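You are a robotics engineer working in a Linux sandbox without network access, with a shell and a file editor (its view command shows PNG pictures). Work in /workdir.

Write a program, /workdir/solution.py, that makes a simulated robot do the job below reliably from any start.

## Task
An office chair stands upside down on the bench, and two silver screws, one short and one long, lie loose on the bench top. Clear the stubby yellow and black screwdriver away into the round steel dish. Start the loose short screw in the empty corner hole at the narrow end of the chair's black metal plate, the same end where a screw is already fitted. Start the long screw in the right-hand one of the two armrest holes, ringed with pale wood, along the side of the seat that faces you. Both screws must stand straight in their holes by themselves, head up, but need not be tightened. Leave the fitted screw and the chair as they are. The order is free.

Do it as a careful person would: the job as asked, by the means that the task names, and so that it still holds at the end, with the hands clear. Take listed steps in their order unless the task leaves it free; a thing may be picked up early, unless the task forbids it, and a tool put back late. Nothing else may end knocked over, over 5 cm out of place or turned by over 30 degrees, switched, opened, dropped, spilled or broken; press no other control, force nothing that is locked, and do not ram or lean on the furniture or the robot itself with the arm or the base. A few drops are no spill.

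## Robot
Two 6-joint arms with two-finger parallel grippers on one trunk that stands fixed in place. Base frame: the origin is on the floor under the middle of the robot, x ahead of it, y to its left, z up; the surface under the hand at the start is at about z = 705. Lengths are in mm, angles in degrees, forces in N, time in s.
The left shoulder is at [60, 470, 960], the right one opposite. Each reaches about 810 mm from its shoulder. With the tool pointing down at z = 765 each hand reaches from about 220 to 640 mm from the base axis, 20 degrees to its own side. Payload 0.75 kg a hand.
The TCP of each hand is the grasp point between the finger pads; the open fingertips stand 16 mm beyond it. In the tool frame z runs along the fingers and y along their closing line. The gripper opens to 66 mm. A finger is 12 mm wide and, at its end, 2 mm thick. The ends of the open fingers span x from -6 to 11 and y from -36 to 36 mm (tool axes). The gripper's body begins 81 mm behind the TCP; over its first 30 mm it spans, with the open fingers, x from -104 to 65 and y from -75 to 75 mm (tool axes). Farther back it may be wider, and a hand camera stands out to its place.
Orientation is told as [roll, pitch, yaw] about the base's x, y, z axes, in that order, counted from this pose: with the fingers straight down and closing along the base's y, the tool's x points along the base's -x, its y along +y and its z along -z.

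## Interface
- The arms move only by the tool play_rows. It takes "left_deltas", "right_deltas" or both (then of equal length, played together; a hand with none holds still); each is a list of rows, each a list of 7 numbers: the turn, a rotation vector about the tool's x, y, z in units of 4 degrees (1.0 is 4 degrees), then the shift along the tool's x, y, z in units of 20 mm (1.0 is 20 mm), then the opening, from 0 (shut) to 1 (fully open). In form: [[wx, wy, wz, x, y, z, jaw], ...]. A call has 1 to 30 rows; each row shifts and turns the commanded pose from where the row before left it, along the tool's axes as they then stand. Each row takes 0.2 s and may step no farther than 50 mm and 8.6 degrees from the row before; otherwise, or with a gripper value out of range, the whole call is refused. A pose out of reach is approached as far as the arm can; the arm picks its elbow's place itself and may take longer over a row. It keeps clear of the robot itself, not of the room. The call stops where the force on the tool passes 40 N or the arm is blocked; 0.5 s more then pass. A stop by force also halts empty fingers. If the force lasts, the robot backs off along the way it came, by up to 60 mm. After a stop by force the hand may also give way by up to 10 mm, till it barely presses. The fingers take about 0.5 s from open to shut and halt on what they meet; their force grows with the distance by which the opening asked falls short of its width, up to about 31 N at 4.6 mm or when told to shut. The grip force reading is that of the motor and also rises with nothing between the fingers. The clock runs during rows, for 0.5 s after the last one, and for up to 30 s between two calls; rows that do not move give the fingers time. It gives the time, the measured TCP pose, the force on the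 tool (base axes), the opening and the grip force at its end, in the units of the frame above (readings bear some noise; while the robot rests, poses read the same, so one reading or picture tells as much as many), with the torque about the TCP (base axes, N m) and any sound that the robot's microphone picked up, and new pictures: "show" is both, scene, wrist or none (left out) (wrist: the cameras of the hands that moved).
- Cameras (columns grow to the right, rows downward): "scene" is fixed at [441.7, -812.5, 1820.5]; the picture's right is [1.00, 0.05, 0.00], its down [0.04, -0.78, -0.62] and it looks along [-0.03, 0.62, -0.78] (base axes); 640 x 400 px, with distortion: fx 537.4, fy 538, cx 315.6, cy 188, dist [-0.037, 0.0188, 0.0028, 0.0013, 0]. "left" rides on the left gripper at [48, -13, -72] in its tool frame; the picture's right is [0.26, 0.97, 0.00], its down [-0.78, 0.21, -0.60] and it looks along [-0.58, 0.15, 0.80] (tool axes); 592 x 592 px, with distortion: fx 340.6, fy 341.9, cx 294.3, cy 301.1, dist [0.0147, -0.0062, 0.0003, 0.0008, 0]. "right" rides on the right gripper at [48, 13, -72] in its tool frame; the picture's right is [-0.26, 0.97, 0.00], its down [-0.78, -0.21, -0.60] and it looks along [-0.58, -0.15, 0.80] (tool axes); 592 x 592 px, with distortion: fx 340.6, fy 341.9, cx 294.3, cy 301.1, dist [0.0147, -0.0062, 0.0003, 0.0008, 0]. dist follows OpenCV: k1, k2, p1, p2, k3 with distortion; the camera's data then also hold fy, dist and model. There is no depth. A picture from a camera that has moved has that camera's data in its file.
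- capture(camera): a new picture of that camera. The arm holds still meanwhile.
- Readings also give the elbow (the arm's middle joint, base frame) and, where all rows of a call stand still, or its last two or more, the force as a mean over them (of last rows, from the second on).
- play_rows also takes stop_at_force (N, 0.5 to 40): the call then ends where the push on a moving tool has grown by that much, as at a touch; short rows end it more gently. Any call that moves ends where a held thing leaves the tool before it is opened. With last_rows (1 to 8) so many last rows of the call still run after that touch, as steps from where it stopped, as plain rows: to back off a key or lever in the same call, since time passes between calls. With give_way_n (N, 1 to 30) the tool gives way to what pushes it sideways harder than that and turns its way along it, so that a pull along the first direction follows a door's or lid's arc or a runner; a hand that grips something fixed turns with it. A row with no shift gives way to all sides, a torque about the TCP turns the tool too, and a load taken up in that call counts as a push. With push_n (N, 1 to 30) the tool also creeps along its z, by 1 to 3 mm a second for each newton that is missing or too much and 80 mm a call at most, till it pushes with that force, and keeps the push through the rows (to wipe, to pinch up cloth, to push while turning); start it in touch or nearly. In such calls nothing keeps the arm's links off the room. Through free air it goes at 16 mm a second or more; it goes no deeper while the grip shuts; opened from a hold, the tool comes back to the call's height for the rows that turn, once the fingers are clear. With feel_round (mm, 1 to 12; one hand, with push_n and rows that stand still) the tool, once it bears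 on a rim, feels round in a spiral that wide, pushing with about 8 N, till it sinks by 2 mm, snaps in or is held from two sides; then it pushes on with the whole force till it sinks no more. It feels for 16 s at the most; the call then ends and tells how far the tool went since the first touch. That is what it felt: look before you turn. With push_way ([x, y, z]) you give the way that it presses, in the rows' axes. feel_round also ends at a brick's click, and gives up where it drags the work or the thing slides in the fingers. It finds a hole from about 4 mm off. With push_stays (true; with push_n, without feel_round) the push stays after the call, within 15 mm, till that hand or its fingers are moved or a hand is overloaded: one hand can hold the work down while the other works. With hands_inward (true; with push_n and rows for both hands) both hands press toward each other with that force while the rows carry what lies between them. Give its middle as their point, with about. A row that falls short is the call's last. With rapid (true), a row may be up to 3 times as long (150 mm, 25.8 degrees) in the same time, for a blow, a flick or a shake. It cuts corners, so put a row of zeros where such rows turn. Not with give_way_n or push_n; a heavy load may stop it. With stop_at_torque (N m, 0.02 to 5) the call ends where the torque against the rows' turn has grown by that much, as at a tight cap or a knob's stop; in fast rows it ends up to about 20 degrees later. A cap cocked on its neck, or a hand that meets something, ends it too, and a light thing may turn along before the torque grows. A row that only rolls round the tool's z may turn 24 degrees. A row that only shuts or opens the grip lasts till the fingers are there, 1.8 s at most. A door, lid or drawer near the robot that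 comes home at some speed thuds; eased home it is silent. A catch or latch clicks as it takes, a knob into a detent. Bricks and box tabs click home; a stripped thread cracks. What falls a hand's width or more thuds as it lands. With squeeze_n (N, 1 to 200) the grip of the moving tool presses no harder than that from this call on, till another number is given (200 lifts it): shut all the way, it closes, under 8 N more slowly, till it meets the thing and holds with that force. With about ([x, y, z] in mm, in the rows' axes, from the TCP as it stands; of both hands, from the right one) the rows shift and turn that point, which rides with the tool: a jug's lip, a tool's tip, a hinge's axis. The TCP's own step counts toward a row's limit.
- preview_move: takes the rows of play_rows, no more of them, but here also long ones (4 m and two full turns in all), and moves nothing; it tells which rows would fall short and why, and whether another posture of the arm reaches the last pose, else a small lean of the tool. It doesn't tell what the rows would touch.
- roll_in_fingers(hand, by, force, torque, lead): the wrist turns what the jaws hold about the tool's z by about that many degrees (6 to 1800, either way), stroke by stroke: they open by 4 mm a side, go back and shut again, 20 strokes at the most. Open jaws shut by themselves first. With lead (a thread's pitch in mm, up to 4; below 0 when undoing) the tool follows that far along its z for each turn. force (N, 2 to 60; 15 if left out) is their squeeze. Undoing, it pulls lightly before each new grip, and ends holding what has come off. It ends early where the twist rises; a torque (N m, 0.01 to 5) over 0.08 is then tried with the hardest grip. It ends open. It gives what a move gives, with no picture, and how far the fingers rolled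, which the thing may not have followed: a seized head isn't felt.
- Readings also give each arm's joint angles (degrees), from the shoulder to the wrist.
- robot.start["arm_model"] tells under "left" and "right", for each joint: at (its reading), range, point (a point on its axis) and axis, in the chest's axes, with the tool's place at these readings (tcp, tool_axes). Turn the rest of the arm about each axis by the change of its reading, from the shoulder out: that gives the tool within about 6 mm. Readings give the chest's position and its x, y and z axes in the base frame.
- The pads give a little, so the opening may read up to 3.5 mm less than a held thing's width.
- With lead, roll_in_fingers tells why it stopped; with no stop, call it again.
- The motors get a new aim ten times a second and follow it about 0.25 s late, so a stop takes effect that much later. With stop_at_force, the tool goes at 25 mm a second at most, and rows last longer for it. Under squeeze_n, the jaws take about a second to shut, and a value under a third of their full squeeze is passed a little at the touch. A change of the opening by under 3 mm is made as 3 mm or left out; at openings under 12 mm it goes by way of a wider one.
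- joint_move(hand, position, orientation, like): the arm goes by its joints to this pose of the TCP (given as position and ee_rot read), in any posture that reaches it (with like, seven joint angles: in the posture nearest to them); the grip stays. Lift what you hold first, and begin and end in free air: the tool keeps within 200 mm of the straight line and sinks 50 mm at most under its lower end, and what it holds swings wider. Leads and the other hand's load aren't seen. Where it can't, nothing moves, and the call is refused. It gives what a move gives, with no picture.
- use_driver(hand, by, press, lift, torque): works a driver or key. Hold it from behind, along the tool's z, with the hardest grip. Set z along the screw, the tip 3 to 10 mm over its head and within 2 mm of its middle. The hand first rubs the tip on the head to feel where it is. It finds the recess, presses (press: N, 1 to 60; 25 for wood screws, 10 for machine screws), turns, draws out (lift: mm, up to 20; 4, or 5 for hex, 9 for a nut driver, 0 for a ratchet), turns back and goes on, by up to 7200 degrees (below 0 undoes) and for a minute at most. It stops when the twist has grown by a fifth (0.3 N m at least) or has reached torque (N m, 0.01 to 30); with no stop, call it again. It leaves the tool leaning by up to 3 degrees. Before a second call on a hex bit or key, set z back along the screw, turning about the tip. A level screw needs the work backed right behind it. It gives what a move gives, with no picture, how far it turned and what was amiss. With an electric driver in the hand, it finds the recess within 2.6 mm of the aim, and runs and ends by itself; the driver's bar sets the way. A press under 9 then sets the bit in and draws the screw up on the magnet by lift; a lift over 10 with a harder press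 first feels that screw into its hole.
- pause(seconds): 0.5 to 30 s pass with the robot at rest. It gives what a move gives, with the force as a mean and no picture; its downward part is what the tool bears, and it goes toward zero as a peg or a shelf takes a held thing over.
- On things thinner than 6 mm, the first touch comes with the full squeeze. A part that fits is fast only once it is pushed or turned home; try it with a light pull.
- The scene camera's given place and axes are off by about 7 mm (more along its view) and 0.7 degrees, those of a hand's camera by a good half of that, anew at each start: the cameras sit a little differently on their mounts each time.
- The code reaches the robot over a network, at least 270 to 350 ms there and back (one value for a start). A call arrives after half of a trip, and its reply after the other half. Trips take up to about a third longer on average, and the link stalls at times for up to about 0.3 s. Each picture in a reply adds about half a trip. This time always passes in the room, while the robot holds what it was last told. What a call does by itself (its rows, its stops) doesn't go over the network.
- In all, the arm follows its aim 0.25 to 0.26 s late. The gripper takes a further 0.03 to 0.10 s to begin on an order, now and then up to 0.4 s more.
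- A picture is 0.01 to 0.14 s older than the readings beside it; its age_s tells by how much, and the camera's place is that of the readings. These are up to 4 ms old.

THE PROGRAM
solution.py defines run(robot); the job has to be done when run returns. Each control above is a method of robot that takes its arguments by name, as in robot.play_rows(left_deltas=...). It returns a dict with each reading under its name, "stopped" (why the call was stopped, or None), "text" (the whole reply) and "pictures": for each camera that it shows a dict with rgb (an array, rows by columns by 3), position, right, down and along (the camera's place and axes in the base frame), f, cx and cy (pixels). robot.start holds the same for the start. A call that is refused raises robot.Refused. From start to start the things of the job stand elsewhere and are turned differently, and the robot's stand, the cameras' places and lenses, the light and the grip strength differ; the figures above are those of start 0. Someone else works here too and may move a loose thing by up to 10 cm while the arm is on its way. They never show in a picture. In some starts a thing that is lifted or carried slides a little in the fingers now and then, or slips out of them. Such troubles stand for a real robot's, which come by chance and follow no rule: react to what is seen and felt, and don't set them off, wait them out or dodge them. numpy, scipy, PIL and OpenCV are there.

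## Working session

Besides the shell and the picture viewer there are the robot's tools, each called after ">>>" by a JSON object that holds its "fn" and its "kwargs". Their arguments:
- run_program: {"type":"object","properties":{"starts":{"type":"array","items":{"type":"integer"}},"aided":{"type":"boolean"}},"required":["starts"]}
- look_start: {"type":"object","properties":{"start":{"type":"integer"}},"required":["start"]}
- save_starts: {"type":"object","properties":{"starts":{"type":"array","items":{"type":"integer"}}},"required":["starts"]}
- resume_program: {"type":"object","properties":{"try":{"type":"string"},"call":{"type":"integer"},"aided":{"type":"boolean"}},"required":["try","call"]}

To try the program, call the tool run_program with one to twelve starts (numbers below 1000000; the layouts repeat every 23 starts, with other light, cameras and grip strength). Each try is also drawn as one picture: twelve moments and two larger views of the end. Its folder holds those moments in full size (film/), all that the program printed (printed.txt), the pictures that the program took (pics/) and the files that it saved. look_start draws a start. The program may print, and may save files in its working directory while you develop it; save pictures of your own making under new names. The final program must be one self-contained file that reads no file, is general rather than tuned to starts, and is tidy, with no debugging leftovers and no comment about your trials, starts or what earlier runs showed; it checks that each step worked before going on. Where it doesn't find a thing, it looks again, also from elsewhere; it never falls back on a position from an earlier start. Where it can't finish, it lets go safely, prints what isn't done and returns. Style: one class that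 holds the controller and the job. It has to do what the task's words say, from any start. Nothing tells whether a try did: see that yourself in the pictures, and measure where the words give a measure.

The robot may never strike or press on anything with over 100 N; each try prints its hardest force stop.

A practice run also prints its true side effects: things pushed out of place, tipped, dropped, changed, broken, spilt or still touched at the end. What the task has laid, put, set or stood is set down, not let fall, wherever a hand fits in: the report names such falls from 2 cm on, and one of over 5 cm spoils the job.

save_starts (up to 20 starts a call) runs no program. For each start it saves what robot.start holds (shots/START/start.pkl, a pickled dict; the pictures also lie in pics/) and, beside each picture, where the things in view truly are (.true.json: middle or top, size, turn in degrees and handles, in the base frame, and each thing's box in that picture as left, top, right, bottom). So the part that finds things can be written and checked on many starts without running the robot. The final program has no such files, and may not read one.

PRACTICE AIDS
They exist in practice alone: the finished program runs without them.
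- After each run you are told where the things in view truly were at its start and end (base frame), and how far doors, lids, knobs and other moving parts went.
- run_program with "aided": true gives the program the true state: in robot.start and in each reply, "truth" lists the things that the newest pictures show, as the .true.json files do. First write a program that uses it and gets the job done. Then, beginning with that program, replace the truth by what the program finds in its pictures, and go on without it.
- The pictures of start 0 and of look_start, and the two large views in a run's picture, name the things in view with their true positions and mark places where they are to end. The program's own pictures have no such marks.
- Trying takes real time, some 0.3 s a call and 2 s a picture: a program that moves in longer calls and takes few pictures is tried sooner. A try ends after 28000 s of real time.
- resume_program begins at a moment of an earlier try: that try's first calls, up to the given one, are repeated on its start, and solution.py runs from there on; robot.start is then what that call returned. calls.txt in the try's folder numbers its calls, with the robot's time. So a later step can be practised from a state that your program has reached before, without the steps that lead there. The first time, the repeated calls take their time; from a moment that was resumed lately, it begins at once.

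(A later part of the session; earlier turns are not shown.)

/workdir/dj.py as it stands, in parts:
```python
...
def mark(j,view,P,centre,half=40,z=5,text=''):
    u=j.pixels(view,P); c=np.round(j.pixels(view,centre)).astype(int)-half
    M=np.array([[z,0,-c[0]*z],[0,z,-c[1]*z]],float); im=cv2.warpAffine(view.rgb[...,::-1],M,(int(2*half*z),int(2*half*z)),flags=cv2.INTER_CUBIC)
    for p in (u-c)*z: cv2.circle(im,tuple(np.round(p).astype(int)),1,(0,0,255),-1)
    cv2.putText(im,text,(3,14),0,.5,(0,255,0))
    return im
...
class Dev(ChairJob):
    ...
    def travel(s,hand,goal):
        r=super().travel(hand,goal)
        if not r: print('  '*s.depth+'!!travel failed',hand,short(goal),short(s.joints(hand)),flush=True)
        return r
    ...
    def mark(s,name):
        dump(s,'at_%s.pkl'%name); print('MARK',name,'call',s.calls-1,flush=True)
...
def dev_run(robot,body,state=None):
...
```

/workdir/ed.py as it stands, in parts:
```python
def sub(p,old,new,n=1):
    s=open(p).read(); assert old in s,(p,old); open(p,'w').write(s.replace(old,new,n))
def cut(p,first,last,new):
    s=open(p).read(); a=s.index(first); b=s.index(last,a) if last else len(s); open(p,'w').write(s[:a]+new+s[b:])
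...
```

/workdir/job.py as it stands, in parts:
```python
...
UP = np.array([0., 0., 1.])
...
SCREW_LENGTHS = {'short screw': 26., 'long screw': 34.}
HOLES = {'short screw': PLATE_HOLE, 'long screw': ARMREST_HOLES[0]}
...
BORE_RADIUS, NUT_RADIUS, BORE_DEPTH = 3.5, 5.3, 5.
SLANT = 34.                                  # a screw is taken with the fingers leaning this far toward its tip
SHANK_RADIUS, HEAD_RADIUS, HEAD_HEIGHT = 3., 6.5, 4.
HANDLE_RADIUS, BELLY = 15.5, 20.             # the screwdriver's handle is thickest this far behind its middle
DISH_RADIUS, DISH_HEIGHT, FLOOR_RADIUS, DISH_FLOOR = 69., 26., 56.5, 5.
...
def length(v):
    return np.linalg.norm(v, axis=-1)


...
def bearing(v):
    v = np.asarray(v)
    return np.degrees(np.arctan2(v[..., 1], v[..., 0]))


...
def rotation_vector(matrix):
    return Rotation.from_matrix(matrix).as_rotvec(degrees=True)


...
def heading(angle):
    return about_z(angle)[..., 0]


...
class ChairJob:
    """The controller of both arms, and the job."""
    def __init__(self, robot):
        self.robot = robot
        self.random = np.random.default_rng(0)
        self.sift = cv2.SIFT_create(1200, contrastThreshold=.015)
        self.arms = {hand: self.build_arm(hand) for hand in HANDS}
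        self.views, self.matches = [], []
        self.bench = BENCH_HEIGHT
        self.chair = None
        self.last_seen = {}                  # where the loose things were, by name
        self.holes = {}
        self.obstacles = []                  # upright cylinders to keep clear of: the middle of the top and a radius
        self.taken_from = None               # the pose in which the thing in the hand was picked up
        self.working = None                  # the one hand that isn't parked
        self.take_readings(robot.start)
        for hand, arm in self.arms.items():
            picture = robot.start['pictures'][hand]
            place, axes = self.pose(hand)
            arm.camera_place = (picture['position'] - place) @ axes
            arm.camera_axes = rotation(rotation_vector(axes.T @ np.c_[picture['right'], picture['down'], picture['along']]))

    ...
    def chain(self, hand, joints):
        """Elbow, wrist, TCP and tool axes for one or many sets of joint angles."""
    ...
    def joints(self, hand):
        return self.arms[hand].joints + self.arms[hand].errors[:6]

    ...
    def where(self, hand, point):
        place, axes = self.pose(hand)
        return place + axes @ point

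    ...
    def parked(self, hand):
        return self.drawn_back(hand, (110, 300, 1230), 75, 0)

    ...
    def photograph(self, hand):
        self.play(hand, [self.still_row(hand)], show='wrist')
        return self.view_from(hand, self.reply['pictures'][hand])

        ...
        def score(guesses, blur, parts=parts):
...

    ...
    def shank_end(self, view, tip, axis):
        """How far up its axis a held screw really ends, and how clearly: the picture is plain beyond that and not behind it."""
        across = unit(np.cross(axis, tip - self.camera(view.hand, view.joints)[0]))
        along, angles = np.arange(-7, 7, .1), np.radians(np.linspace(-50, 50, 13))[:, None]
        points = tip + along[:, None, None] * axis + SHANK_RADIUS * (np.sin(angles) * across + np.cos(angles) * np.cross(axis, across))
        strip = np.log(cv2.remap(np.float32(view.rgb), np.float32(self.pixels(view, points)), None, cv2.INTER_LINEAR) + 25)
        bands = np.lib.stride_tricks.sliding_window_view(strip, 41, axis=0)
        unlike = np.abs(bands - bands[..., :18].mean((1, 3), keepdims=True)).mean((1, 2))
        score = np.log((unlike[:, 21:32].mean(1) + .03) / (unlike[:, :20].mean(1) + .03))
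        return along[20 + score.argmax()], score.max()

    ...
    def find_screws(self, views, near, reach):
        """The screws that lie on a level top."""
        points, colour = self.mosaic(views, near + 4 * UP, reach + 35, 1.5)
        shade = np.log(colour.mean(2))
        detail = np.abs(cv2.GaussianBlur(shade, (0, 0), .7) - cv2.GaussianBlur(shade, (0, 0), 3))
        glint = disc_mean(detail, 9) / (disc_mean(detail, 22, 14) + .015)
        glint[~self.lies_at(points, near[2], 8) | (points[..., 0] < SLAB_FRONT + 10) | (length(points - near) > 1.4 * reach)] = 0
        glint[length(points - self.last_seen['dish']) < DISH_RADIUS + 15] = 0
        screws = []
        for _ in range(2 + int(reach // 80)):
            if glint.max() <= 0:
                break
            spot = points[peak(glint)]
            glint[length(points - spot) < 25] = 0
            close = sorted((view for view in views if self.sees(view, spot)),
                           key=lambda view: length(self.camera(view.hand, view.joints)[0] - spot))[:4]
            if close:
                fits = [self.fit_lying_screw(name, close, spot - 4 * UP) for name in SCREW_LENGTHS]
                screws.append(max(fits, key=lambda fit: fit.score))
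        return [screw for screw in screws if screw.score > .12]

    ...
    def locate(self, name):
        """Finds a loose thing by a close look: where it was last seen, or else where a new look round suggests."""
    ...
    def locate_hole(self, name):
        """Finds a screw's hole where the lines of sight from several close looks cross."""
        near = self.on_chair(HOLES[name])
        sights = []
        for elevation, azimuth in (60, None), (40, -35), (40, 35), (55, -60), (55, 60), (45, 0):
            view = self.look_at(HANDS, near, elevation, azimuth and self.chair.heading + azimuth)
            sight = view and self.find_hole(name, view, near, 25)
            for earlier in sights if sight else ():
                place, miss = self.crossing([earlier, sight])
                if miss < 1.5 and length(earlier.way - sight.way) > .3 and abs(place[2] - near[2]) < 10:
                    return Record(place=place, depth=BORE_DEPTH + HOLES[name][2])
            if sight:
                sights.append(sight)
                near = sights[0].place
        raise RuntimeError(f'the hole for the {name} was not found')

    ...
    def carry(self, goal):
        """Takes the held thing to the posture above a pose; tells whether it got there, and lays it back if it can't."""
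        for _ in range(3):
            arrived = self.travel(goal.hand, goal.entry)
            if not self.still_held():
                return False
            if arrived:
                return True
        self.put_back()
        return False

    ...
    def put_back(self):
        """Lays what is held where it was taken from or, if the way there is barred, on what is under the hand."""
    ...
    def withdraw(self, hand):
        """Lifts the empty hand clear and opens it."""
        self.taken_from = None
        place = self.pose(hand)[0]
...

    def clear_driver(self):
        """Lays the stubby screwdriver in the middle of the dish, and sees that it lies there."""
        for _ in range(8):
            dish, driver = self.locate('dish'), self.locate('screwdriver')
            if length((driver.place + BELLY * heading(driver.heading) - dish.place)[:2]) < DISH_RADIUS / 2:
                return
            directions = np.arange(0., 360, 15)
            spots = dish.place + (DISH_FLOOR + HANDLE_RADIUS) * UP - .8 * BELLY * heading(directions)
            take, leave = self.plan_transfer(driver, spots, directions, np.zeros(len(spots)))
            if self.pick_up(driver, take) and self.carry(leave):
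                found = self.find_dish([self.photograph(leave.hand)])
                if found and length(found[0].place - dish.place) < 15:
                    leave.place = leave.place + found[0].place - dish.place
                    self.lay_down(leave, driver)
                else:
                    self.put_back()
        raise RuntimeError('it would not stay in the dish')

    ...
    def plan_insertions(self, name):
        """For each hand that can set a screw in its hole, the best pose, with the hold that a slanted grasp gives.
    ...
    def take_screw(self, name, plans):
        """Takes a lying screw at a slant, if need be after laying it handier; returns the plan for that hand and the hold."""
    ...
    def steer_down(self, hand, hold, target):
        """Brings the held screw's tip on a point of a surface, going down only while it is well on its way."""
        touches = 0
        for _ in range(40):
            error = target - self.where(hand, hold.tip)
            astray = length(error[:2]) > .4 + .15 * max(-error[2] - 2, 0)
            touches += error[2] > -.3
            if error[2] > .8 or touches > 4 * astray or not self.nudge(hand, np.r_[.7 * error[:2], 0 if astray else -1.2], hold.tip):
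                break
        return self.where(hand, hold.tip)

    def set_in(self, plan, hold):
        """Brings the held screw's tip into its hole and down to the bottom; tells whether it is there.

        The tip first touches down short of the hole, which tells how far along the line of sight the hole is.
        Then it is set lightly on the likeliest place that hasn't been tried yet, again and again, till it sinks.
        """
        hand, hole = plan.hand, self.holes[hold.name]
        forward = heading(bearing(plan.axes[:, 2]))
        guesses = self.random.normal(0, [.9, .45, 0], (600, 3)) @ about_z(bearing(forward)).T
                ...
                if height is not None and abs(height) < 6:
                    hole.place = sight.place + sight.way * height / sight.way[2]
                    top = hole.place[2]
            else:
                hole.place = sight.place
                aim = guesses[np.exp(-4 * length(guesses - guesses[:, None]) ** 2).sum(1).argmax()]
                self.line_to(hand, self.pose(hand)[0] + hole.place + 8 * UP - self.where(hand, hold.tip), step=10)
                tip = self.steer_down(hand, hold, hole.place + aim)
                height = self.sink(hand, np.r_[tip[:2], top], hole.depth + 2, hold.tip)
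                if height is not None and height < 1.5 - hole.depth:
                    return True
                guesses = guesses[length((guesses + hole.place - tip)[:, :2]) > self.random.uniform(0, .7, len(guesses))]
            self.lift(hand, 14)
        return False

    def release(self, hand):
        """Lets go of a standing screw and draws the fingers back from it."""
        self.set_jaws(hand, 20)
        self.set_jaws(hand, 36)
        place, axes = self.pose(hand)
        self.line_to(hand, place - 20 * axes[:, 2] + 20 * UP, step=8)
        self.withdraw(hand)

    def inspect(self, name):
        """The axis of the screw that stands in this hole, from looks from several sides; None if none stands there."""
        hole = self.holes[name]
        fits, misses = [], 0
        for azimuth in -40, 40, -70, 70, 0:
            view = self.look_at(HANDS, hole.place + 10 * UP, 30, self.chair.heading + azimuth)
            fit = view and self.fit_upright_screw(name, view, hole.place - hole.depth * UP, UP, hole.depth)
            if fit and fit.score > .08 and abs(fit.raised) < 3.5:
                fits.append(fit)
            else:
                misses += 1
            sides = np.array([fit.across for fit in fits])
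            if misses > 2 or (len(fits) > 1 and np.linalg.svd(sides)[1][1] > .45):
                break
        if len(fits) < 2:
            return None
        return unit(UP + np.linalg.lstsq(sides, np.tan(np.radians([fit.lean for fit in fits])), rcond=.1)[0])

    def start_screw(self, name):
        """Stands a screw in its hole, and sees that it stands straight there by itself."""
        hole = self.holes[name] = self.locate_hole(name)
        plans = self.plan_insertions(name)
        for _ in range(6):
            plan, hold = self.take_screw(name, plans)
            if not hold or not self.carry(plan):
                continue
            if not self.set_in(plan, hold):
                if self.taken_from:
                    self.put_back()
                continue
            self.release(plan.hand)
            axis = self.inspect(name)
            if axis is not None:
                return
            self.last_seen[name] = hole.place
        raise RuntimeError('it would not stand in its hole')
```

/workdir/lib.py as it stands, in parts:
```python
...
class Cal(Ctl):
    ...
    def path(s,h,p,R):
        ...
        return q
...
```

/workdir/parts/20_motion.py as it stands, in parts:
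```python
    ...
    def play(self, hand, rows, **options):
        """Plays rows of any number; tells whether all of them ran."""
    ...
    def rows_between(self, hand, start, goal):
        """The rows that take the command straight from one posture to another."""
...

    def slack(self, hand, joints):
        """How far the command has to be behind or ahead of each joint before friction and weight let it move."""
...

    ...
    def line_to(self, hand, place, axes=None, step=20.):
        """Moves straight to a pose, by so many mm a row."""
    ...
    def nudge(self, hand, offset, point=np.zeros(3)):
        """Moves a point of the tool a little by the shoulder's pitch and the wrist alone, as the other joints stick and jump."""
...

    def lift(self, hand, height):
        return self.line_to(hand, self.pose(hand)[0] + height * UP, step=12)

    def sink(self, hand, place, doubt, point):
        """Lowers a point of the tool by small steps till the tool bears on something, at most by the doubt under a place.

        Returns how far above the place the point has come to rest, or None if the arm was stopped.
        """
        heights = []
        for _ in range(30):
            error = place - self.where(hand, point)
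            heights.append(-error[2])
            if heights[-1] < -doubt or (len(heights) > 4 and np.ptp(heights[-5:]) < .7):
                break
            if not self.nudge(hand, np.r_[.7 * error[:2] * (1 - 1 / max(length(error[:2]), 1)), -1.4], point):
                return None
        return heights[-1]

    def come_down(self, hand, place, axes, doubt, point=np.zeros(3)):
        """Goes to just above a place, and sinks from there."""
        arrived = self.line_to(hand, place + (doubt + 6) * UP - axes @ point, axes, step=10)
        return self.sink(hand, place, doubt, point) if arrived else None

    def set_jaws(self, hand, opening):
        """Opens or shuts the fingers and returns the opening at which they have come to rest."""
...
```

```bash
cd /workdir && cat dj.py ed.py solution.py mk.sh t18.py
```

```text
import sys,pickle,time,os
from job import *
import job
np.set_printoptions(suppress=True,linewidth=200,precision=2)
class Fake:
    def __init__(s,start): s.start=start
def dump(j,name='state.pkl'):
    d={k:v for k,v in j.__dict__.items() if k not in ('robot','sift') and not callable(v)}
    pickle.dump(d,open(name,'wb'))
def load(name,robot=None,cls=ChairJob):
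    j=cls.__new__(cls); j.__dict__.update(pickle.load(open(name,'rb'))); j.sift=cv2.SIFT_create(1200, contrastThreshold=.015); j.robot=robot
    if robot is not None: j.take_readings(robot.start)
    return j
def draw(j,view,tip,axis,parts,half=40,z=5,centre=None):
    sight=unit(tip+12*axis-j.camera(view.hand,view.joints)[0]); ac=unit(np.cross(axis,sight)); bk=np.cross(ac,axis)*np.sign(axis@sight)
    al,r,an=parts.reshape(-1,3).T[...,None]; P=tip+al*axis+r*(np.cos(np.radians(an))*ac+np.sin(np.radians(an))*bk)
    return mark(j,view,P,tip+14*axis if centre is None else centre,half,z)
def mark(j,view,P,centre,half=40,z=5,text=''):
    u=j.pixels(view,P); c=np.round(j.pixels(view,centre)).astype(int)-half
    M=np.array([[z,0,-c[0]*z],[0,z,-c[1]*z]],float); im=cv2.warpAffine(view.rgb[...,::-1],M,(int(2*half*z),int(2*half*z)),flags=cv2.INTER_CUBIC)
    for p in (u-c)*z: cv2.circle(im,tuple(np.round(p).astype(int)),1,(0,0,255),-1)
    cv2.putText(im,text,(3,14),0,.5,(0,255,0))
    return im
def view_of(j,path,width=66):
    import json
    d=json.load(open(path[:-4]+'.json')); hand='left' if 'left' in os.path.basename(path) else 'right'; arm=j.arms[hand]
    R=rotation(rotation_vector(np.c_[d['right'],d['down'],d['along']]))@arm.camera_axes.T; p=np.array(d['position'])-R@arm.camera_place
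    d['rgb']=cv2.imread(path)[...,::-1].copy(); v=j.view_from(hand,d); v.joints=j.joints_for(hand,p,R); v.width=width
    return v
import contextlib,traceback,functools
def short(x):
    if isinstance(x,Record):
        if hasattr(x,'rgb'): return '<view %s %s>'%(x.hand,getattr(x,'n',''))
        return '{'+' '.join('%s=%s'%(k,short(v)) for k,v in x.__dict__.items() if k not in ('axes','thing','hold','bank','opening','width','eye','across','rods'))+'}'
    if isinstance(x,(list,tuple)): return '['+', '.join(short(v) for v in x[:4])+(',..' if len(x)>4 else '')+']'
    if isinstance(x,np.ndarray): return np.array2string(x,precision=2 if np.abs(x).max(initial=0)<2 else 1,separator=',').replace(' ','') if x.ndim==1 and x.size<8 else '<arr>'
    if isinstance(x,(float,np.floating)): return '%.2f'%x
    return str(x)
TRACE='survey find locate locate_hole plan_transfer pick_up carry lay_down put_back clear_driver plan_insertions lay_handy take_screw hover steer_down sink shank_end set_in release inspect start_screw come_down find_hole fit_upright_screw set_jaws calibrate find_dish regrip'.split()
class Dev(ChairJob):
    depth=0
    def __init__(s,robot):
        s.all=[]; s.calls=0; s.steps=[]; super().__init__(robot)
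    def take_readings(s,reply):
        super().take_readings(reply); s.calls+=1
        if reply.get('stopped'): print('  '*s.depth+'!!STOP',reply['stopped'],flush=True)
    def view_from(s,hand,picture):
        v=super().view_from(hand,picture); v.n=len(s.all); v.errors=s.arms[hand].errors; v.truth=s.reply.get('truth'); s.all.append(v); return v
    def travel(s,hand,goal):
        r=super().travel(hand,goal)
        if not r: print('  '*s.depth+'!!travel failed',hand,short(goal),short(s.joints(hand)),flush=True)
        return r
    def nudge(s,hand,offset,point=np.zeros(3)):
        r=super().nudge(hand,offset,point); s.steps.append((s.calls-1,hand,offset,s.pose(hand),s.where(hand,point),s.reply[hand+'_ft_force'])); return r
    def mark(s,name):
        dump(s,'at_%s.pkl'%name); print('MARK',name,'call',s.calls-1,flush=True)
def traced(name):
    f=getattr(ChairJob,name)
    def g(s,*a,**k):
        d=s.depth; s.depth+=1; t=time.time(); big=name in('locate','locate_hole','pick_up','set_in','inspect','lay_handy','clear_driver','start_screw','release')
        if big: print('  '*d+'>%s %s @%d'%(name,short(a[0]) if a and isinstance(a[0],str) else '',s.calls-1),flush=True)
        try: r=f(s,*a,**k)
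        finally: s.depth=d
        args={'find':a[:2],'find_hole':a[1:2],'fit_upright_screw':a[1:2],'come_down':a[1:2],'sink':a[1:2],'steer_down':a[2:3],'set_jaws':a[1:2]}.get(name,())
        print('  '*d+'%s%s = %s @%d %.0fs'%(name,short(args) if args else '',short(r),s.calls-1,time.time()-t),flush=True); return r
    return g
for n in TRACE:
    if hasattr(ChairJob,n): setattr(Dev,n,traced(n))
def dev_run(robot,body,state=None):
    t=time.time()
    with contextlib.redirect_stdout(open('log.txt','w')):
        j=load(state,robot,Dev) if state else Dev(robot)
        if state: j.calls-=1; j.depth=0
        try: body(j)
        except Exception: traceback.print_exc(file=sys.stdout)
        sys.stdout.flush()
    print('%.0f s'%(time.time()-t)); dump(j)
def sub(p,old,new,n=1):
    s=open(p).read(); assert old in s,(p,old); open(p,'w').write(s.replace(old,new,n))
def cut(p,first,last,new):
    s=open(p).read(); a=s.index(first); b=s.index(last,a) if last else len(s); open(p,'w').write(s[:a]+new+s[b:])
H,K,M,P,C,F,S,T=['parts/%s.py'%n for n in ('00_head','10_kin','20_motion','30_plan','40_cam','50_find','60_steps','70_screws')]
import sys; sys.path.insert(0,'/workdir')
from dj import *
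def body(j):
    name='short screw'; j.arms['left'].jaw=0.; j.arms['left'].lead=np.array([0,-1.5,.3,0,0,0]); j.steps=[]
    j.holes[name].place=np.array([589.8,-23.9,786.])
    plan=[p for p in j.plan_insertions(name) if p.hand=='left'][0]
    hold=Record(name=name,tip=np.array([16.3,0,27.2]),axis=unit([-.74,0,-.67])); j.taken_from=Record(hand='left',thing=Record(width=11.3,name=name))
    for k in range(3):
        if k: j.lift('left',25)
        ok=j.set_in(plan,hold); j.hold=hold; v=j.photograph('left'); print([t for t in v.truth if t['name']==name and t['centre'][0]<650], short(j.holes[name].place),short(j.where('left',hold.tip)))
    j.mark('in')
    if ok: j.release('left'); j.inspect(name); print([t for t in j.all[-1].truth if t['name']==name and t['centre'][0]<650])
def run(robot): dev_run(robot,body,state='/workdir/runs/029_start9/at_short.pkl')
cat /workdir/parts/*.py > /workdir/job.py
from dj import *
import sys
j=load(sys.argv[1]+'/state.pkl'); a,b=int(sys.argv[2]),int(sys.argv[3]); hp=j.holes[sys.argv[4]+' screw'].place; last=-9
for c,hand,off,(p,R),tip,f in j.steps:
    if a<=c<=b:
        fw=heading(bearing(R[:,2])); B=np.array([fw,np.cross(UP,fw),UP]).T
        if c>last+1: print('\n@%d'%c,end=' ')
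        print('%.1f/%.1f/%.1f%s'%(*((tip-hp)@B),'v'*int(off[2]<0)),end=' '); last=c
```

```bash
cd /workdir && cat > e1.py <<'EOF'
from ed import *
cut(M,'    def nudge(','    def lift(','''    def nudge(self, hand, offset, point):
        """Moves a point of the tool a little: sideways by the wrist and down by the shoulder, as the other joints stick and jump."""
        arm, fine = self.arms[hand], np.eye(6)[[1, 3, 4, 5]] / 100
        places, axes = self.chain(hand, self.joints(hand) + np.r_[np.zeros((1, 6)), fine])[2:]
        shifts = (places + axes @ point)[1:] - self.where(hand, point)
        effect = np.c_[shifts[1:, :2], rotation_vector(axes[2:] @ axes[0].T) / 10]
        command = arm.joints + arm.lead
        aim = command + np.r_[offset[2] / shifts[0, 2], np.linalg.lstsq(effect.T, np.r_[offset[:2], 0, 0, 0])[0]] @ fine
        if offset[2] < 0:
            aim[1] = max(aim[1], arm.joints[1] + self.slack(hand, arm.joints)[1][1] - .25)
        if not self.play(hand, self.rows_between(hand, command, aim)):
            return False
        arm.lead = aim - arm.joints
        return True

''')
cut(M,'        heights = []','    def come_down(','''        heights = []
        for _ in range(45):
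            error = place - self.where(hand, point)
            heights.append(-error[2])
            patience = 5 if heights[-1] < doubt else 10
            if heights[-1] < -doubt or (len(heights) >= patience and np.ptp(heights[-patience:]) < .7):
                break
            if not self.nudge(hand, np.r_[.6 * error[:2] * (1 - .3 / max(length(error[:2]), .3)), -1.2], point):
                return None
        return heights[-1]

''')
sub(T,"astray = length(error[:2]) > .4 + .15 * max(-error[2] - 2, 0)","astray = length(error[:2]) > .55 + .15 * max(-error[2] - 2, 0)")
sub(T,"touches > 4 * astray","touches > 2 * astray")
sub(T,"height = self.sink(hand, np.r_[tip[:2], top], hole.depth + 2, hold.tip)","height = self.sink(hand, np.r_[tip[:2], top], hole.depth - .5, hold.tip)")
EOF
python3 e1.py && sh mk.sh && python3 -c "import job" && python3 -c "import numpy; print(numpy.__version__)"
```

```text
2.3.5
```

>>> {"fn": "resume_program", "kwargs": {"try": "029_start9", "call": 182, "aided": true}}

```text
start 9: the program ran to its end; ended at 693 s after 261 calls; force stops 0; side effects: none; picture: runs/034_start9/film.png
truly, at the start (base frame, mm): stubby screwdriver middle [465.0, -156.0, 801.0], turned -17.0 degrees; screw dish middle [249.0, -186.0, 718.0], turned -166.0 degrees; short screw middle [314.0, 69.0, 710.0], turned 0.0 degrees; near left plate hole top [591.0, -20.0, 780.0], turned -102.0 degrees; long screw middle [285.0, -14.0, 710.0], turned -90.0 degrees; near right armrest hole top [460.0, -165.0, 780.0], turned -102.0 degrees; castor socket middle [517.0, -396.0, 1135.0], turned to 0.0 degrees (shut 0.0, open 360.0); gas lift middle [650.0, -127.0, 1061.0], slid to -0.0 (shut -100.0, open 0.0); five-star base middle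 [650.0, -127.0, 1120.0], turned to -0.0 degrees (shut 0.0, open 360.0); red screwdriver middle [644.0, 43.0, 800.0], turned 174.0 degrees; tension knob middle [650.0, -201.0, 852.0], turned to 360.0 degrees (shut 0.0, open 1440.0); tilt housing middle [650.0, -134.0, 840.0], turned to -0.0 degrees (shut 0.0, open 12.0); short screw middle [709.0, -20.0, 779.0], turned -82.0 degrees; tilt mechanism middle [650.0, -121.0, 803.0], turned -90.0 degrees; chair seat middle [668.0, -113.0, 745.0], turned -102.0 degrees; height lever middle [747.0, -102.0, 845.0], turned to -0.0 degrees (shut 0.0, open 12.0)
truly, at the end (base frame, mm): stubby screwdriver middle [244.0, -194.0, 726.0], turned -57.0 degrees; screw dish middle [250.0, -190.0, 718.0], turned -166.0 degrees; short screw middle [590.0, -17.0, 792.0], turned 122.0 degrees; near left plate hole top [591.0, -20.0, 780.0], turned -102.0 degrees; long screw middle [285.0, -14.0, 710.0], turned -90.0 degrees; near right armrest hole top [460.0, -165.0, 780.0], turned -102.0 degrees; tilt housing middle [650.0, -134.0, 840.0], turned to -0.0 degrees (shut 0.0, open 12.0); tilt mechanism middle [650.0, -121.0, 803.0], turned -90.0 degrees; chair seat middle [668.0, -113.0, 745.0], turned -102.0 degrees; tension knob middle [650.0, -201.0, 852.0], turned to 360.0 degrees (shut 0.0, open 1440.0); short screw middle [709.0, -20.0, 779.0], turned -82.0 degrees; red screwdriver middle [644.0, 43.0, 800.0], turned 174.0 degrees; height lever middle [747.0, -102.0, 845.0], turned to -0.0 degrees (shut 0.0, open 12.0); gas lift middle [650.0, -127.0, 1061.0], slid to -0.1 (shut -100.0, open 0.0); five-star base middle [650.0, -127.0, 1120.0], turned to -0.0 degrees (shut 0.0, open 360.0); castor middle [349.0, -102.0, 1167.0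], turned -102.0 degrees
truly, parts that move: castor socket turns from 0 (shut) to 360 (open) degrees: 0 at the start, 0 to 0 on the way, 0 at the end; gas lift slides from -100 (shut) to 0 (open) mm: -0 at the start, -0.1 to -0 on the way, -0.1 at the end; five-star base turns from 0 (shut) to 360 (open) degrees: -0 at the start, -0 to -0 on the way, -0 at the end; tension knob turns from 0 (shut) to 1440 (open) degrees: 360 at the start, 360 to 360 on the way, 360 at the end; tilt housing turns from 0 (shut) to 12 (open) degrees: -0 at the start, -0 to -0 on the way, -0 at the end; height lever turns from 0 (shut) to 12 (open) degrees: -0 at the start, -0 to -0 on the way, -0 at the end
342 s
```

```bash
cd /workdir && cut -c1-260 runs/034_start9/log.txt; python3 t18.py runs/034_start9 0 900 short
```

```text
plan_insertions = [{hand=right place=[580.9,-26.4,807.8] cost=2.83 entry=[46.7,51.,58.4,-41.2,34.8,57.6]}, {hand=left place=[583.,-17.7,807.8] cost=4.16 entry=[43.3,54.8,51.,-2.1,26.9,2.7]}] @445 0s
>set_in  @445
    fit_upright_screw[<view left 45>] = {tip=[587.,-19.2,822.6] axis=[-0.03,-0.03,1.] aside=0.18 raised=-0.61 lean=-2.51 score=0.20} @447 0s
    shank_end = [-0.10, 1.41] @447 0s
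  hover = <view left 45> @447 3s
    fit_upright_screw[<view left 46>] = {tip=[586.9,-19.2,802.3] axis=[-0.01,0.,1.] aside=-0.04 raised=1.72 lean=-0.04 score=0.23} @449 0s
    shank_end = [-2.00, 1.68] @449 0s
  hover = <view left 46> @449 4s
  find_hole[<view left 46>] = {way=[0.69,-0.52,-0.5] place=[591.2,-24.7,786.] score=0.87} @450 0s
    sink[[586.,-20.,786.]] = 1.90 @467 18s
  come_down[[586.,-20.,786.]] = 1.90 @467 19s
    fit_upright_screw[<view left 47>] = {tip=[587.6,-23.9,801.6] axis=[0.,0.,1.] aside=-0.01 raised=2.01 lean=0.06 score=0.21} @470 0s
    shank_end = [-2.00, 1.68] @470 0s
  hover = <view left 47> @470 3s
  find_hole[<view left 47>] = {way=[0.7,-0.49,-0.52] place=[588.6,-22.5,787.9] score=0.86} @471 0s
  steer_down[[588.7,-22.7,787.9]] = [588.4,-22.4,787.6] @487 15s
  sink[[588.4,-22.4,787.9]] = -0.31 @491 6s
    fit_upright_screw[<view left 48>] = {tip=[588.9,-23.,802.2] axis=[-0.,-0.,1.] aside=0.01 raised=2.14 lean=-0.24 score=0.19} @494 0s
    shank_end = [-2.30, 1.88] @494 0s
  hover = <view left 48> @494 3s
  find_hole[<view left 48>] = {way=[0.69,-0.5,-0.52] place=[588.2,-22.1,787.9] score=0.85} @495 0s
  steer_down[[588.5,-22.4,787.9]] = [588.6,-21.3,787.] @517 21s
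  sink[[588.6,-21.3,787.9]] = -1.02 @521 6s
    fit_upright_screw[<view left 49>] = {tip=[587.9,-22.7,801.7] axis=[0.,-0.,1.] aside=-0.00 raised=1.72 lean=0.01 score=0.19} @524 0s
    shank_end = [-1.30, 1.77] @524 0s
  hover = <view left 49> @524 3s
  find_hole[<view left 49>] = {way=[0.69,-0.5,-0.52] place=[588.2,-22.1,787.9] score=0.85} @525 0s
  steer_down[[588.4,-22.5,787.9]] = [588.1,-22.1,787.5] @541 16s
  sink[[588.1,-22.1,787.9]] = -0.38 @545 4s
    fit_upright_screw[<view left 50>] = {tip=[586.9,-22.1,801.8] axis=[0.,-0.,1.] aside=-0.01 raised=1.30 lean=0.07 score=0.19} @548 0s
    shank_end = [-1.20, 1.53] @548 0s
  hover = <view left 50> @548 3s
  find_hole[<view left 50>] = {way=[0.7,-0.5,-0.52] place=[588.6,-22.3,787.9] score=0.84} @549 0s
  steer_down[[589.1,-22.7,787.9]] = [589.3,-22.6,787.6] @571 23s
  sink[[589.3,-22.6,787.9]] = -8.01 @582 14s
set_in = True @582 164s
[{'name': 'short screw', 'centre': [591.0, -20.0, 793.0], 'size': [13.0, 13.0, 26.0], 'yaw': 121.0, 'tilt': 4, 'foot_top_z': [779.0, 806.0]}] [588.6,-22.3,787.9] [588.7,-22.5,779.9]
>set_in  @584
    fit_upright_screw[<view left 52>] = {tip=[583.5,-18.7,820.2] axis=[0.01,0.02,1.] aside=-0.16 raised=0.54 lean=1.20 score=0.28} @586 0s
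    shank_end = [-5.00, 2.02] @586 0s
  hover = <view left 52> @586 3s
    fit_upright_screw[<view left 53>] = {tip=[582.9,-17.1,805.5] axis=[-0.,-0.,1.] aside=0.00 raised=4.92 lean=-0.17 score=0.26} @588 0s
    shank_end = [-0.00, 1.82] @588 0s
  hover = <view left 53> @588 3s
  find_hole[<view left 53>] = {way=[0.69,-0.51,-0.52] place=[588.,-22.1,787.9] score=0.88} @589 0s
    sink[[582.8,-17.5,787.9]] = 0.73 @606 18s
  come_down[[582.8,-17.5,787.9]] = 0.73 @606 19s
    fit_upright_screw[<view left 54>] = {tip=[588.7,-23.7,805.4] axis=[-0.01,0.,1.] aside=-0.02 raised=-0.02 lean=-0.15 score=0.24} @609 0s
    shank_end = [0.10, 1.59] @609 0s
  hover = <view left 54> @609 3s
  find_hole[<view left 54>] = {way=[0.69,-0.48,-0.54] place=[587.8,-21.8,788.6] score=0.85} @610 0s
  steer_down[[587.8,-21.8,788.6]] = [587.7,-20.8,787.9] @626 16s
  sink[[587.7,-20.8,788.6]] = -8.95 @638 17s
set_in = True @638 68s
[{'name': 'short screw', 'centre': [589.0, -18.0, 793.0], 'size': [13.0, 13.0, 26.0], 'yaw': 121.0, 'tilt': 13, 'foot_top_z': [778.0, 807.0]}] [587.8,-21.8,788.6] [586.7,-20.1,779.7]
>set_in  @640
    fit_upright_screw[<view left 56>] = {tip=[581.3,-19.5,821.6] axis=[0.05,0.07,1.] aside=-0.42 raised=-0.16 lean=4.51 score=0.20} @642 0s
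    shank_end = [2.50, 1.92] @642 0s
  hover = <view left 56> @642 3s
    fit_upright_screw[<view left 57>] = {tip=[584.1,-17.4,801.1] axis=[-0.02,-0.03,1.] aside=-0.14 raised=-0.48 lean=-1.76 score=0.21} @644 0s
    shank_end = [0.40, 2.06] @644 0s
  hover = <view left 57> @644 4s
  find_hole[<view left 57>] = {way=[0.72,-0.5,-0.48] place=[587.2,-21.6,788.6] score=0.89} @645 0s
    sink[[582.,-16.9,788.6]] = 1.81 @664 20s
  come_down[[582.,-16.9,788.6]] = 1.81 @664 22s
    fit_upright_screw[<view left 58>] = {tip=[584.2,-20.3,804.4] axis=[-0.02,-0.01,1.] aside=-0.00 raised=-0.34 lean=-0.93 score=0.22} @667 0s
    shank_end = [0.40, 1.75] @667 0s
  hover = <view left 58> @667 3s
  find_hole[<view left 58>] = {way=[0.71,-0.49,-0.5] place=[585.1,-19.7,790.4] score=0.80} @668 0s
  steer_down[[585.1,-19.7,790.4]] = [584.3,-19.4,789.4] @682 13s
  sink[[584.3,-19.4,790.4]] = -7.54 @695 20s
set_in = True @695 71s
[{'name': 'short screw', 'centre': [589.0, -18.0, 794.0], 'size': [13.0, 13.0, 26.0], 'yaw': 119.0, 'tilt': 19, 'foot_top_z': [779.0, 809.0]}] [585.1,-19.7,790.4] [584.6,-19.1,782.9]
MARK in call 696
>release left @696
  set_jaws[20] = 19.80 @697 3s
  set_jaws[36] = 35.60 @698 2s
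  set_jaws[66.00] = 65.80 @701 1s
release = None @701 9s
>inspect short screw @701
  fit_upright_screw[<view left 60>] = {tip=[585.,-19.8,779.1] axis=[0.08,0.09,0.99] aside=1.48 raised=-3.47 lean=6.97 score=0.29} @703 0s
  fit_upright_screw[<view right 61>] = {tip=[591.,-26.3,781.6] axis=[-0.23,0.26,0.94] aside=-4.35 raised=-1.62 lean=20.11 score=0.18} @706 0s
inspect = [-0.16,0.31,0.94] @706 18s
[{'name': 'short screw', 'centre': [590.0, -17.0, 792.0], 'size': [13.0, 13.0, 26.0], 'yaw': 122.0, 'tilt': 19, 'foot_top_z': [778.0, 807.0]}]

@452 1.1/1.2/7.8v 0.8/1.3/7.0v 1.7/1.0/7.6v -0.1/1.1/4.1v -0.0/1.0/3.3v 0.1/1.0/2.8v -0.2/1.3/1.8v 1.5/0.6/3.4v 2.0/0.5/3.2v 0.9/0.2/0.7v 0.5/0.1/-0.4v -0.3/0.1/-2.8v -0.2/0.2/-2.9v -0.2/0.1/-2.8v 0.5/-0.0/-2.8v 1.1/0.1/-2.5v 
@473 3.8/1.3/5.1v 3.7/1.4/3.3v 3.0/1.4/1.1 5.1/0.5/2.7 4.1/0.4/0.5v 3.9/0.4/0.0v 3.6/0.4/-0.6 3.7/0.5/-0.8 4.2/-0.2/-0.2 4.6/0.4/0.4 4.9/0.4/0.5v 6.0/0.5/1.2v 4.6/0.5/-1.3 4.4/0.3/-2.0v 4.2/0.4/-2.9v 4.2/0.3/-2.8v 4.2/0.3/-2.8v 4.2/0.4/-2.8v 4.3/0.3/-2.9v 
@497 2.5/1.3/2.6 3.7/0.6/3.1 3.7/0.5/2.9v 3.5/0.4/1.7v 3.7/0.5/1.1v 3.7/0.5/1.0v 5.9/-0.2/3.2v 5.6/0.1/2.4 3.5/1.0/-0.1 3.2/1.3/-0.5 3.9/1.0/-0.1 4.5/0.6/0.3 3.7/0.4/-1.7v 3.5/0.3/-2.2 3.3/0.5/-2.4 3.0/0.3/-2.9 4.7/-0.1/-1.5 5.0/0.0/-1.3 5.3/0.1/-1.2 4.9/2.1/-1.7 3.6/1.3/-3.4 3.7/1.2/-3.4v 3.7/1.2/-3.4v 3.8/1.1/-3.5v 3.8/1.1/-3.6v 
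@527 3.9/1.2/4.5 3.9/1.2/4.1v 4.2/0.2/3.8v 3.4/0.3/2.3v 3.6/0.5/1.1v 3.6/0.4/0.8v 3.2/0.2/-0.5 4.4/-0.4/-1.0 5.0/-0.6/-0.8 4.1/1.2/-1.4 3.9/1.4/-1.7 4.6/0.5/-1.1 3.5/0.6/-2.8v 3.8/0.4/-2.7 3.8/0.4/-2.9 3.8/0.4/-2.8v 4.5/0.4/-2.3v 4.3/0.4/-2.6v 4.6/0.3/-2.9v 
@551 5.4/1.2/6.6v 6.3/1.4/6.8v 5.2/1.3/5.0v 5.0/1.3/4.7v 5.3/0.7/4.5v 4.2/0.4/2.4v 4.0/0.4/2.0v 3.7/0.6/0.5 3.5/0.6/-1.4 4.9/0.2/0.1 5.7/0.3/0.6v 5.5/2.0/-0.3 4.3/1.8/-1.5 6.1/-0.3/-0.1 4.6/-0.4/-1.5 4.9/0.7/-1.7 5.4/0.8/-1.4v 5.1/1.7/-1.7v 5.1/1.3/-2.4 5.1/1.3/-2.6 5.0/0.9/-2.8 5.1/0.9/-2.9v 4.7/1.0/-3.6v 4.3/1.1/-4.8v 4.2/1.0/-5.1v 3.8/0.7/-6.8v 4.2/0.4/-6.5v 3.8/0.3/-8.0v 3.7/0.4/-8.2v 3.5/0.5/-9.8v 5.0/0.8/-9.0v 4.4/0.5/-10.5v 
@591 -1.7/0.4/10.3v -1.9/0.4/9.4v -2.5/0.2/7.5v -2.4/-0.0/7.5v -3.3/0.1/5.2v -3.3/0.2/4.5v -3.4/-0.1/4.1v -4.2/-0.6/1.9v -4.1/-0.9/0.7v -4.0/-1.2/0.8v -4.5/-0.3/-1.0v -4.3/-0.1/-1.7v -4.2/-0.1/-1.7v -3.6/-0.2/-1.8v -3.1/-0.3/-1.7v -2.9/-0.3/-1.8v 
@612 2.1/1.2/2.0v 2.0/1.4/1.7 2.9/0.4/1.8 2.8/0.3/1.6v 3.1/0.2/1.5v 2.8/0.5/0.7v 2.8/0.5/0.2v 2.8/0.3/-0.0 3.6/-0.6/-1.0 4.0/0.3/-0.7 4.0/0.7/-0.9 3.9/0.6/-1.2 2.2/0.9/-2.5v 2.7/1.1/-2.1 2.6/1.0/-2.5 2.5/1.0/-2.8v 2.9/0.7/-3.3v 2.9/0.0/-3.7v 3.0/-0.1/-3.9v 3.0/0.1/-4.7v 2.4/0.5/-6.5v 2.4/0.5/-6.7v 2.3/0.5/-6.9v 2.3/0.3/-7.1v 1.5/0.8/-9.1v 1.5/0.8/-9.2v 1.4/0.9/-10.8v 
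@647 -4.5/1.1/10.1v -4.7/1.1/9.7v -4.8/1.3/9.3v -4.8/1.5/8.7v -4.9/-0.3/8.0v -5.0/-0.4/7.5v -5.0/-0.4/7.0v -5.1/-0.4/5.1v -5.3/-0.4/4.7v -5.4/-0.2/2.6v -4.9/0.6/2.9v -4.8/0.9/1.8v -4.9/0.6/1.2v -5.1/0.5/0.1v -4.9/0.5/0.0v -4.9/0.4/0.0v -4.3/0.3/0.0v -4.1/0.3/0.0v 
@670 1.6/0.6/8.1v 0.1/0.8/4.6 0.2/0.8/4.5v -0.1/-0.2/3.2v -0.8/-0.3/0.8v -0.6/-0.3/0.9 -0.4/0.1/1.3 0.4/1.1/1.9v 0.8/0.6/2.1 0.7/0.5/1.7 0.6/0.0/1.4 -0.6/-0.1/-0.5 -0.9/-0.3/-1.0 -1.1/-0.2/-1.5v -0.9/-0.3/-1.4v -1.6/0.0/-2.0v -1.6/0.0/-2.3v -1.5/0.3/-3.9v -1.4/0.3/-4.3v -1.4/0.3/-4.3v -1.0/0.1/-5.2v -0.4/-0.6/-5.2v -0.4/-0.4/-5.6v -0.4/-0.4/-5.8v -0.5/-0.2/-6.1v -0.9/0.1/-7.5v 
```

```bash
cd /workdir && cat > e1.py <<'EOF'
from ed import *
sub(F,"along, angles = np.arange(-7, 7, .1),","along, angles = np.arange(-5.5, 5.5, .1),")
sub(F,"        return along[20 + score.argmax()], score.max()","        return along[20 + score.argmax()], score.max() * (0 < score.argmax() < len(score) - 1)")
sub(F,"if screw.score > .12]","if screw.score > (.12 if reach > 50 else .07)]")
sub(S,"return Record(place=place, depth=BORE_DEPTH + HOLES[name][2])","return Record(place=place, depth=BORE_DEPTH + HOLES[name][2], released=None)")
sub(S,'''        for _ in range(8):
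            dish, driver =''','''        self.obstacles = []
        for _ in range(8):
            dish, driver =''')
sub(T,'''        for _ in range(3):
            screw = self.locate(name)
''','''        for _ in range(3):
            self.obstacles = [(self.locate('dish').place + (DISH_FLOOR + 2 * HANDLE_RADIUS) * UP, DISH_RADIUS)]
            screw = self.locate(name)
''')
sub(T,'''                if height is not None and height < 1.5 - hole.depth:
                    return True
''','''                if height is not None and height < 1.5 - hole.depth:
                    self.steer_over(hand, hold.tip, np.r_[hole.place[:2], top + height])
                    return True
''')
sub(T,'''    def set_in(''','''    def steer_over(self, hand, point, target):
        """Moves a point of the tool to a target beside it by small steps, so that a screw in its hole isn't lifted out."""
        for _ in range(20):
            error = target - self.where(hand, point)
            step = error[:2] * min(.7, 1 / length(error[:2]))
            rising = error[2] < -.5 or (error[2] < .5 and step @ self.pose(hand)[1][:2, 2] > .3)
            if (length(error[:2]) < .9 and error[2] > -1.5) or not self.nudge(hand, np.r_[step, -1.2 * rising], point):
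                break

    def set_in(''')
cut(T,'    def release(','    def inspect(','''    def release(self, name, plan):
        """Lets go of a standing screw and draws the fingers back from it."""
        place, axes = self.pose(plan.hand)
        self.holes[name].released = Record(hand=plan.hand, entry=plan.entry, place=place, axes=axes)
        self.set_jaws(plan.hand, 20)
        self.set_jaws(plan.hand, 36)
        self.line_to(plan.hand, place - 20 * axes[:, 2] + 20 * UP, step=8)
        self.withdraw(plan.hand)

''')
cut(T,'    def start_screw(',None,'''    def insert(self, name):
        """Fetches a lying screw and leaves it in its hole, or else lays it back."""
        plan, hold = self.take_screw(name, self.plan_insertions(name))
        if hold and self.carry(plan):
            if self.set_in(plan, hold):
                self.release(name, plan)
                self.last_seen[name] = self.holes[name].place
            elif self.taken_from:
                self.put_back()

    def straighten(self, name, axis):
        """Takes a leaning screw by its head again, which rights it sideways, and moves the head back over the hole."""
        pose = self.holes[name].released
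        forward = heading(bearing(pose.axes[:, 2]))
        lean = forward * (axis @ forward) * (SCREW_LENGTHS[name] - HEAD_HEIGHT / 2)
        if not self.travel(pose.hand, pose.entry):
            return
        self.set_jaws(pose.hand, 36)
        if self.come_down(pose.hand, pose.place + lean / 3, pose.axes, 0) is None:
            self.withdraw(pose.hand)
            return
        self.steer_over(pose.hand, np.zeros(3), pose.place + lean / 3)
        place = self.pose(pose.hand)[0]
        self.set_jaws(pose.hand, 0)
        self.steer_over(pose.hand, np.zeros(3), place - lean)
        self.release(name, pose)

    def start_screw(self, name):
        """Stands a screw in its hole, and sees that it stands straight there by itself."""
        if name not in self.holes:
            self.holes[name] = self.locate_hole(name)
        for _ in range(8):
            axis = self.holes[name].released and self.inspect(name)
            if axis is None:
                self.holes[name].released = None
                self.insert(name)
            elif length(axis[:2]) > np.sin(np.radians(MOST_LEAN)):
                self.straighten(name, axis)
            else:
                return
        raise RuntimeError('it would not stand straight in its hole')

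    # ------------------------------------------------------------------ the job

    def attempt(self, step, *arguments):
        """Runs a step; if it fails, lays down what the hand holds and returns the reason."""
        try:
            step(*arguments)
        except (RuntimeError, self.robot.Refused) as reason:
            if self.taken_from and step != self.put_back:
                self.attempt(self.put_back)
            return reason
        return None

    def work(self):
        """Does each part of the job, goes over them all again to see that they still hold, and parks the hands."""
        failure = self.attempt(self.survey)
        if failure:
            print(f'Nothing is done: {failure}.')
            return
        parts = {'The screwdriver is not in the dish': (self.clear_driver,)}
        parts.update({f'The {name} is not started': (self.start_screw, name) for name in SCREW_LENGTHS})
        for _ in range(2):
            failures = {undone: self.attempt(*part) for undone, part in parts.items()}
        self.attempt(self.travel, self.working, self.parked(self.working))
        print('\\n'.join(f'{undone}: {failure}.' for undone, failure in failures.items() if failure) or 'The job is done.')


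def run(robot):
    ChairJob(robot).work()
''')
sub(H,"SHANK_RADIUS, HEAD_RADIUS, HEAD_HEIGHT =","MOST_LEAN = 6.                               # a screw that leans by more than this is straightened\nSHANK_RADIUS, HEAD_RADIUS, HEAD_HEIGHT =")
sub('dj.py',"find_dish regrip'.split()","find_dish straighten insert steer_over'.split()")
sub('dj.py',"'start_screw','release')","'start_screw','release','straighten')")
sub('dj.py',"'steer_down':a[2:3],","'steer_down':a[2:3],'steer_over':a[2:3],")
open('dj.py','a').write('''
def truth(j,names=('short screw','long screw')):
    for v in j.all[::-1][:1]:
        print('TRUTH',[(t['name'],t['centre'],t.get('tilt')) for t in (v.truth or []) if t['name'] in names],flush=True)
_insp=Dev.inspect
def insp(s,name):
    r=_insp(s,name); truth(s,(name,)); return r
Dev.inspect=insp
_rel=Dev.release
def rel(s,name,plan):
    s.photograph(plan.hand); truth(s,(name,)); return _rel(s,name,plan)
Dev.release=rel
_att=Dev.attempt
def att(s,step,*a):
    r=_att(s,step,*a); print('ATTEMPT',a,r); s.mark('c%d'%(s.calls-1)); return r
Dev.attempt=att
''')
open('solution.py','w').write('''import sys; sys.path.insert(0,'/workdir')
from dj import *
def run(robot): dev_run(robot,lambda j: j.work())
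''')
EOF
python3 e1.py && sh mk.sh && python3 -c "import dj"
```

```text
(no output)
```

>>> {"fn": "run_program", "kwargs": {"starts": [3,14], "aided": true}}

```text
start 3: the program ran to its end; ended at 1431 s after 932 calls; force stops 0; side effects: none; picture: runs/035_start3/film.png
truly, at the start (base frame, mm): stubby screwdriver middle [515.0, -56.0, 801.0], turned -17.0 degrees; screw dish middle [274.0, -54.0, 718.0], turned -87.0 degrees; short screw middle [364.0, 169.0, 710.0], turned 0.0 degrees; near left plate hole top [641.0, 80.0, 780.0], turned -102.0 degrees; long screw middle [335.0, 86.0, 710.0], turned -90.0 degrees; near right armrest hole top [510.0, -65.0, 780.0], turned -102.0 degrees; castor middle [399.0, -2.0, 1167.0], turned -102.0 degrees; castor middle [645.0, 251.0, 1167.0], turned -102.0 degrees; castor socket middle [567.0, -296.0, 1135.0], turned to 0.0 degrees (shut 0.0, open 360.0); gas lift middle [700.0, -27.0, 1061.0], slid to -0.0 (shut -100.0, open 0.0); five-star base middle [700.0, -27.0, 1120.0], turned to -0.0 degrees (shut 0.0, open 360.0); red screwdriver middle [694.0, 143.0, 800.0], turned 174.0 degrees; tilt housing middle [700.0, -34.0, 840.0], turned to -0.0 degrees (shut 0.0, open 12.0)
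truly, at the end (base frame, mm): stubby screwdriver middle [280.0, -56.0, 726.0], turned -45.0 degrees; screw dish middle [274.0, -54.0, 718.0], turned -87.0 degrees; short screw middle [643.0, 79.0, 793.0], turned 154.0 degrees; near left plate hole top [641.0, 80.0, 780.0], turned -102.0 degrees; long screw middle [335.0, 86.0, 710.0], turned -90.0 degrees; near right armrest hole top [510.0, -65.0, 780.0], turned -102.0 degrees; castor middle [399.0, -2.0, 1167.0], turned -102.0 degrees
truly, parts that move: castor socket turns from 0 (shut) to 360 (open) degrees: 0 at the start, 0 to 0 on the way, 0 at the end; gas lift slides from -100 (shut) to 0 (open) mm: -0 at the start, -0.2 to -0 on the way, -0.2 at the end; five-star base turns from 0 (shut) to 360 (open) degrees: -0 at the start, -0 to -0 on the way, -0 at the end; tilt housing turns from 0 (shut) to 12 (open) degrees: -0 at the start, -0 to -0 on the way, -0 at the end; tension knob turns from 0 (shut) to 1440 (open) degrees: 360 at the start, 360 to 360 on the way, 360 at the end; height lever turns from 0 (shut) to 12 (open) degrees: -0 at the start, -0 to -0 on the way, -0 at the end
1496 s

start 14: the program ran to its end; ended at 2595 s after 1178 calls; force stops 0; side effects: none; picture: runs/035_start14/film.png
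truly, at the start (base frame, mm): stubby screwdriver middle [396.0, -191.0, 801.0], turned -62.0 degrees; screw dish middle [228.0, -37.0, 718.0], turned -73.0 degrees; short screw middle [447.0, 74.0, 710.0], turned -45.0 degrees; near left plate hole top [581.0, -184.0, 780.0], turned -147.0 degrees; long screw middle [368.0, 37.0, 710.0], turned -135.0 degrees; near right armrest hole top [385.0, -194.0, 780.0], turned -147.0 degrees; castor middle [352.0, -71.0, 1167.0], turned -147.0 degrees; gas lift middle [547.0, -302.0, 1061.0], slid to -0.0 (shut -100.0, open 0.0); five-star base middle [547.0, -302.0, 1120.0], turned to -0.0 degrees (shut 0.0, open 360.0); tension knob middle [494.0, -354.0, 852.0], turned to 360.0 degrees (shut 0.0, open 1440.0); tilt housing middle [542.0, -307.0, 840.0], turned to -0.0 degrees (shut 0.0, open 12.0); tilt mechanism middle [551.0, -297.0, 803.0], turned -135.0 degrees; height lever middle [633.0, -353.0, 845.0], turned to -0.0 degrees (shut 0.0, open 12.0); chair seat middle [569.0, -305.0, 745.0], turned -147.0 degrees; short screw middle [664.0, -268.0, 779.0], turned -127.0 degrees
truly, at the end (base frame, mm): stubby screwdriver middle [229.0, -48.0, 726.0], turned -39.0 degrees; screw dish middle [227.0, -37.0, 718.0], turned -73.0 degrees; short screw middle [447.0, 74.0, 710.0], turned -45.0 degrees; long screw middle [368.0, 37.0, 710.0], turned -135.0 degrees; castor socket middle [263.0, -399.0, 1135.0], turned to 0.0 degrees (shut 0.0, open 360.0); castor middle [352.0, -71.0, 1167.0], turned -147.0 degrees; tension knob middle [494.0, -354.0, 852.0], turned to 360.0 degrees (shut 0.0, open 1440.0); gas lift middle [547.0, -302.0, 1061.0], slid to -0.0 (shut -100.0, open 0.0); five-star base middle [547.0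, -302.0, 1120.0], turned to -0.0 degrees (shut 0.0, open 360.0)
truly, parts that move: gas lift slides from -100 (shut) to 0 (open) mm: -0 at the start, -0 to -0 on the way, -0 at the end; five-star base turns from 0 (shut) to 360 (open) degrees: -0 at the start, -0 to -0 on the way, -0 at the end; tension knob turns from 0 (shut) to 1440 (open) degrees: 360 at the start, 360 to 360 on the way, 360 at the end; tilt housing turns from 0 (shut) to 12 (open) degrees: -0 at the start, -0 to -0 on the way, -0 at the end; height lever turns from 0 (shut) to 12 (open) degrees: -0 at the start, -0 to -0 on the way, -0 at the end; castor socket turns from 0 (shut) to 360 (open) degrees: 0 at the start, 0 to 0 on the way, 0 at the end
2058 s
```

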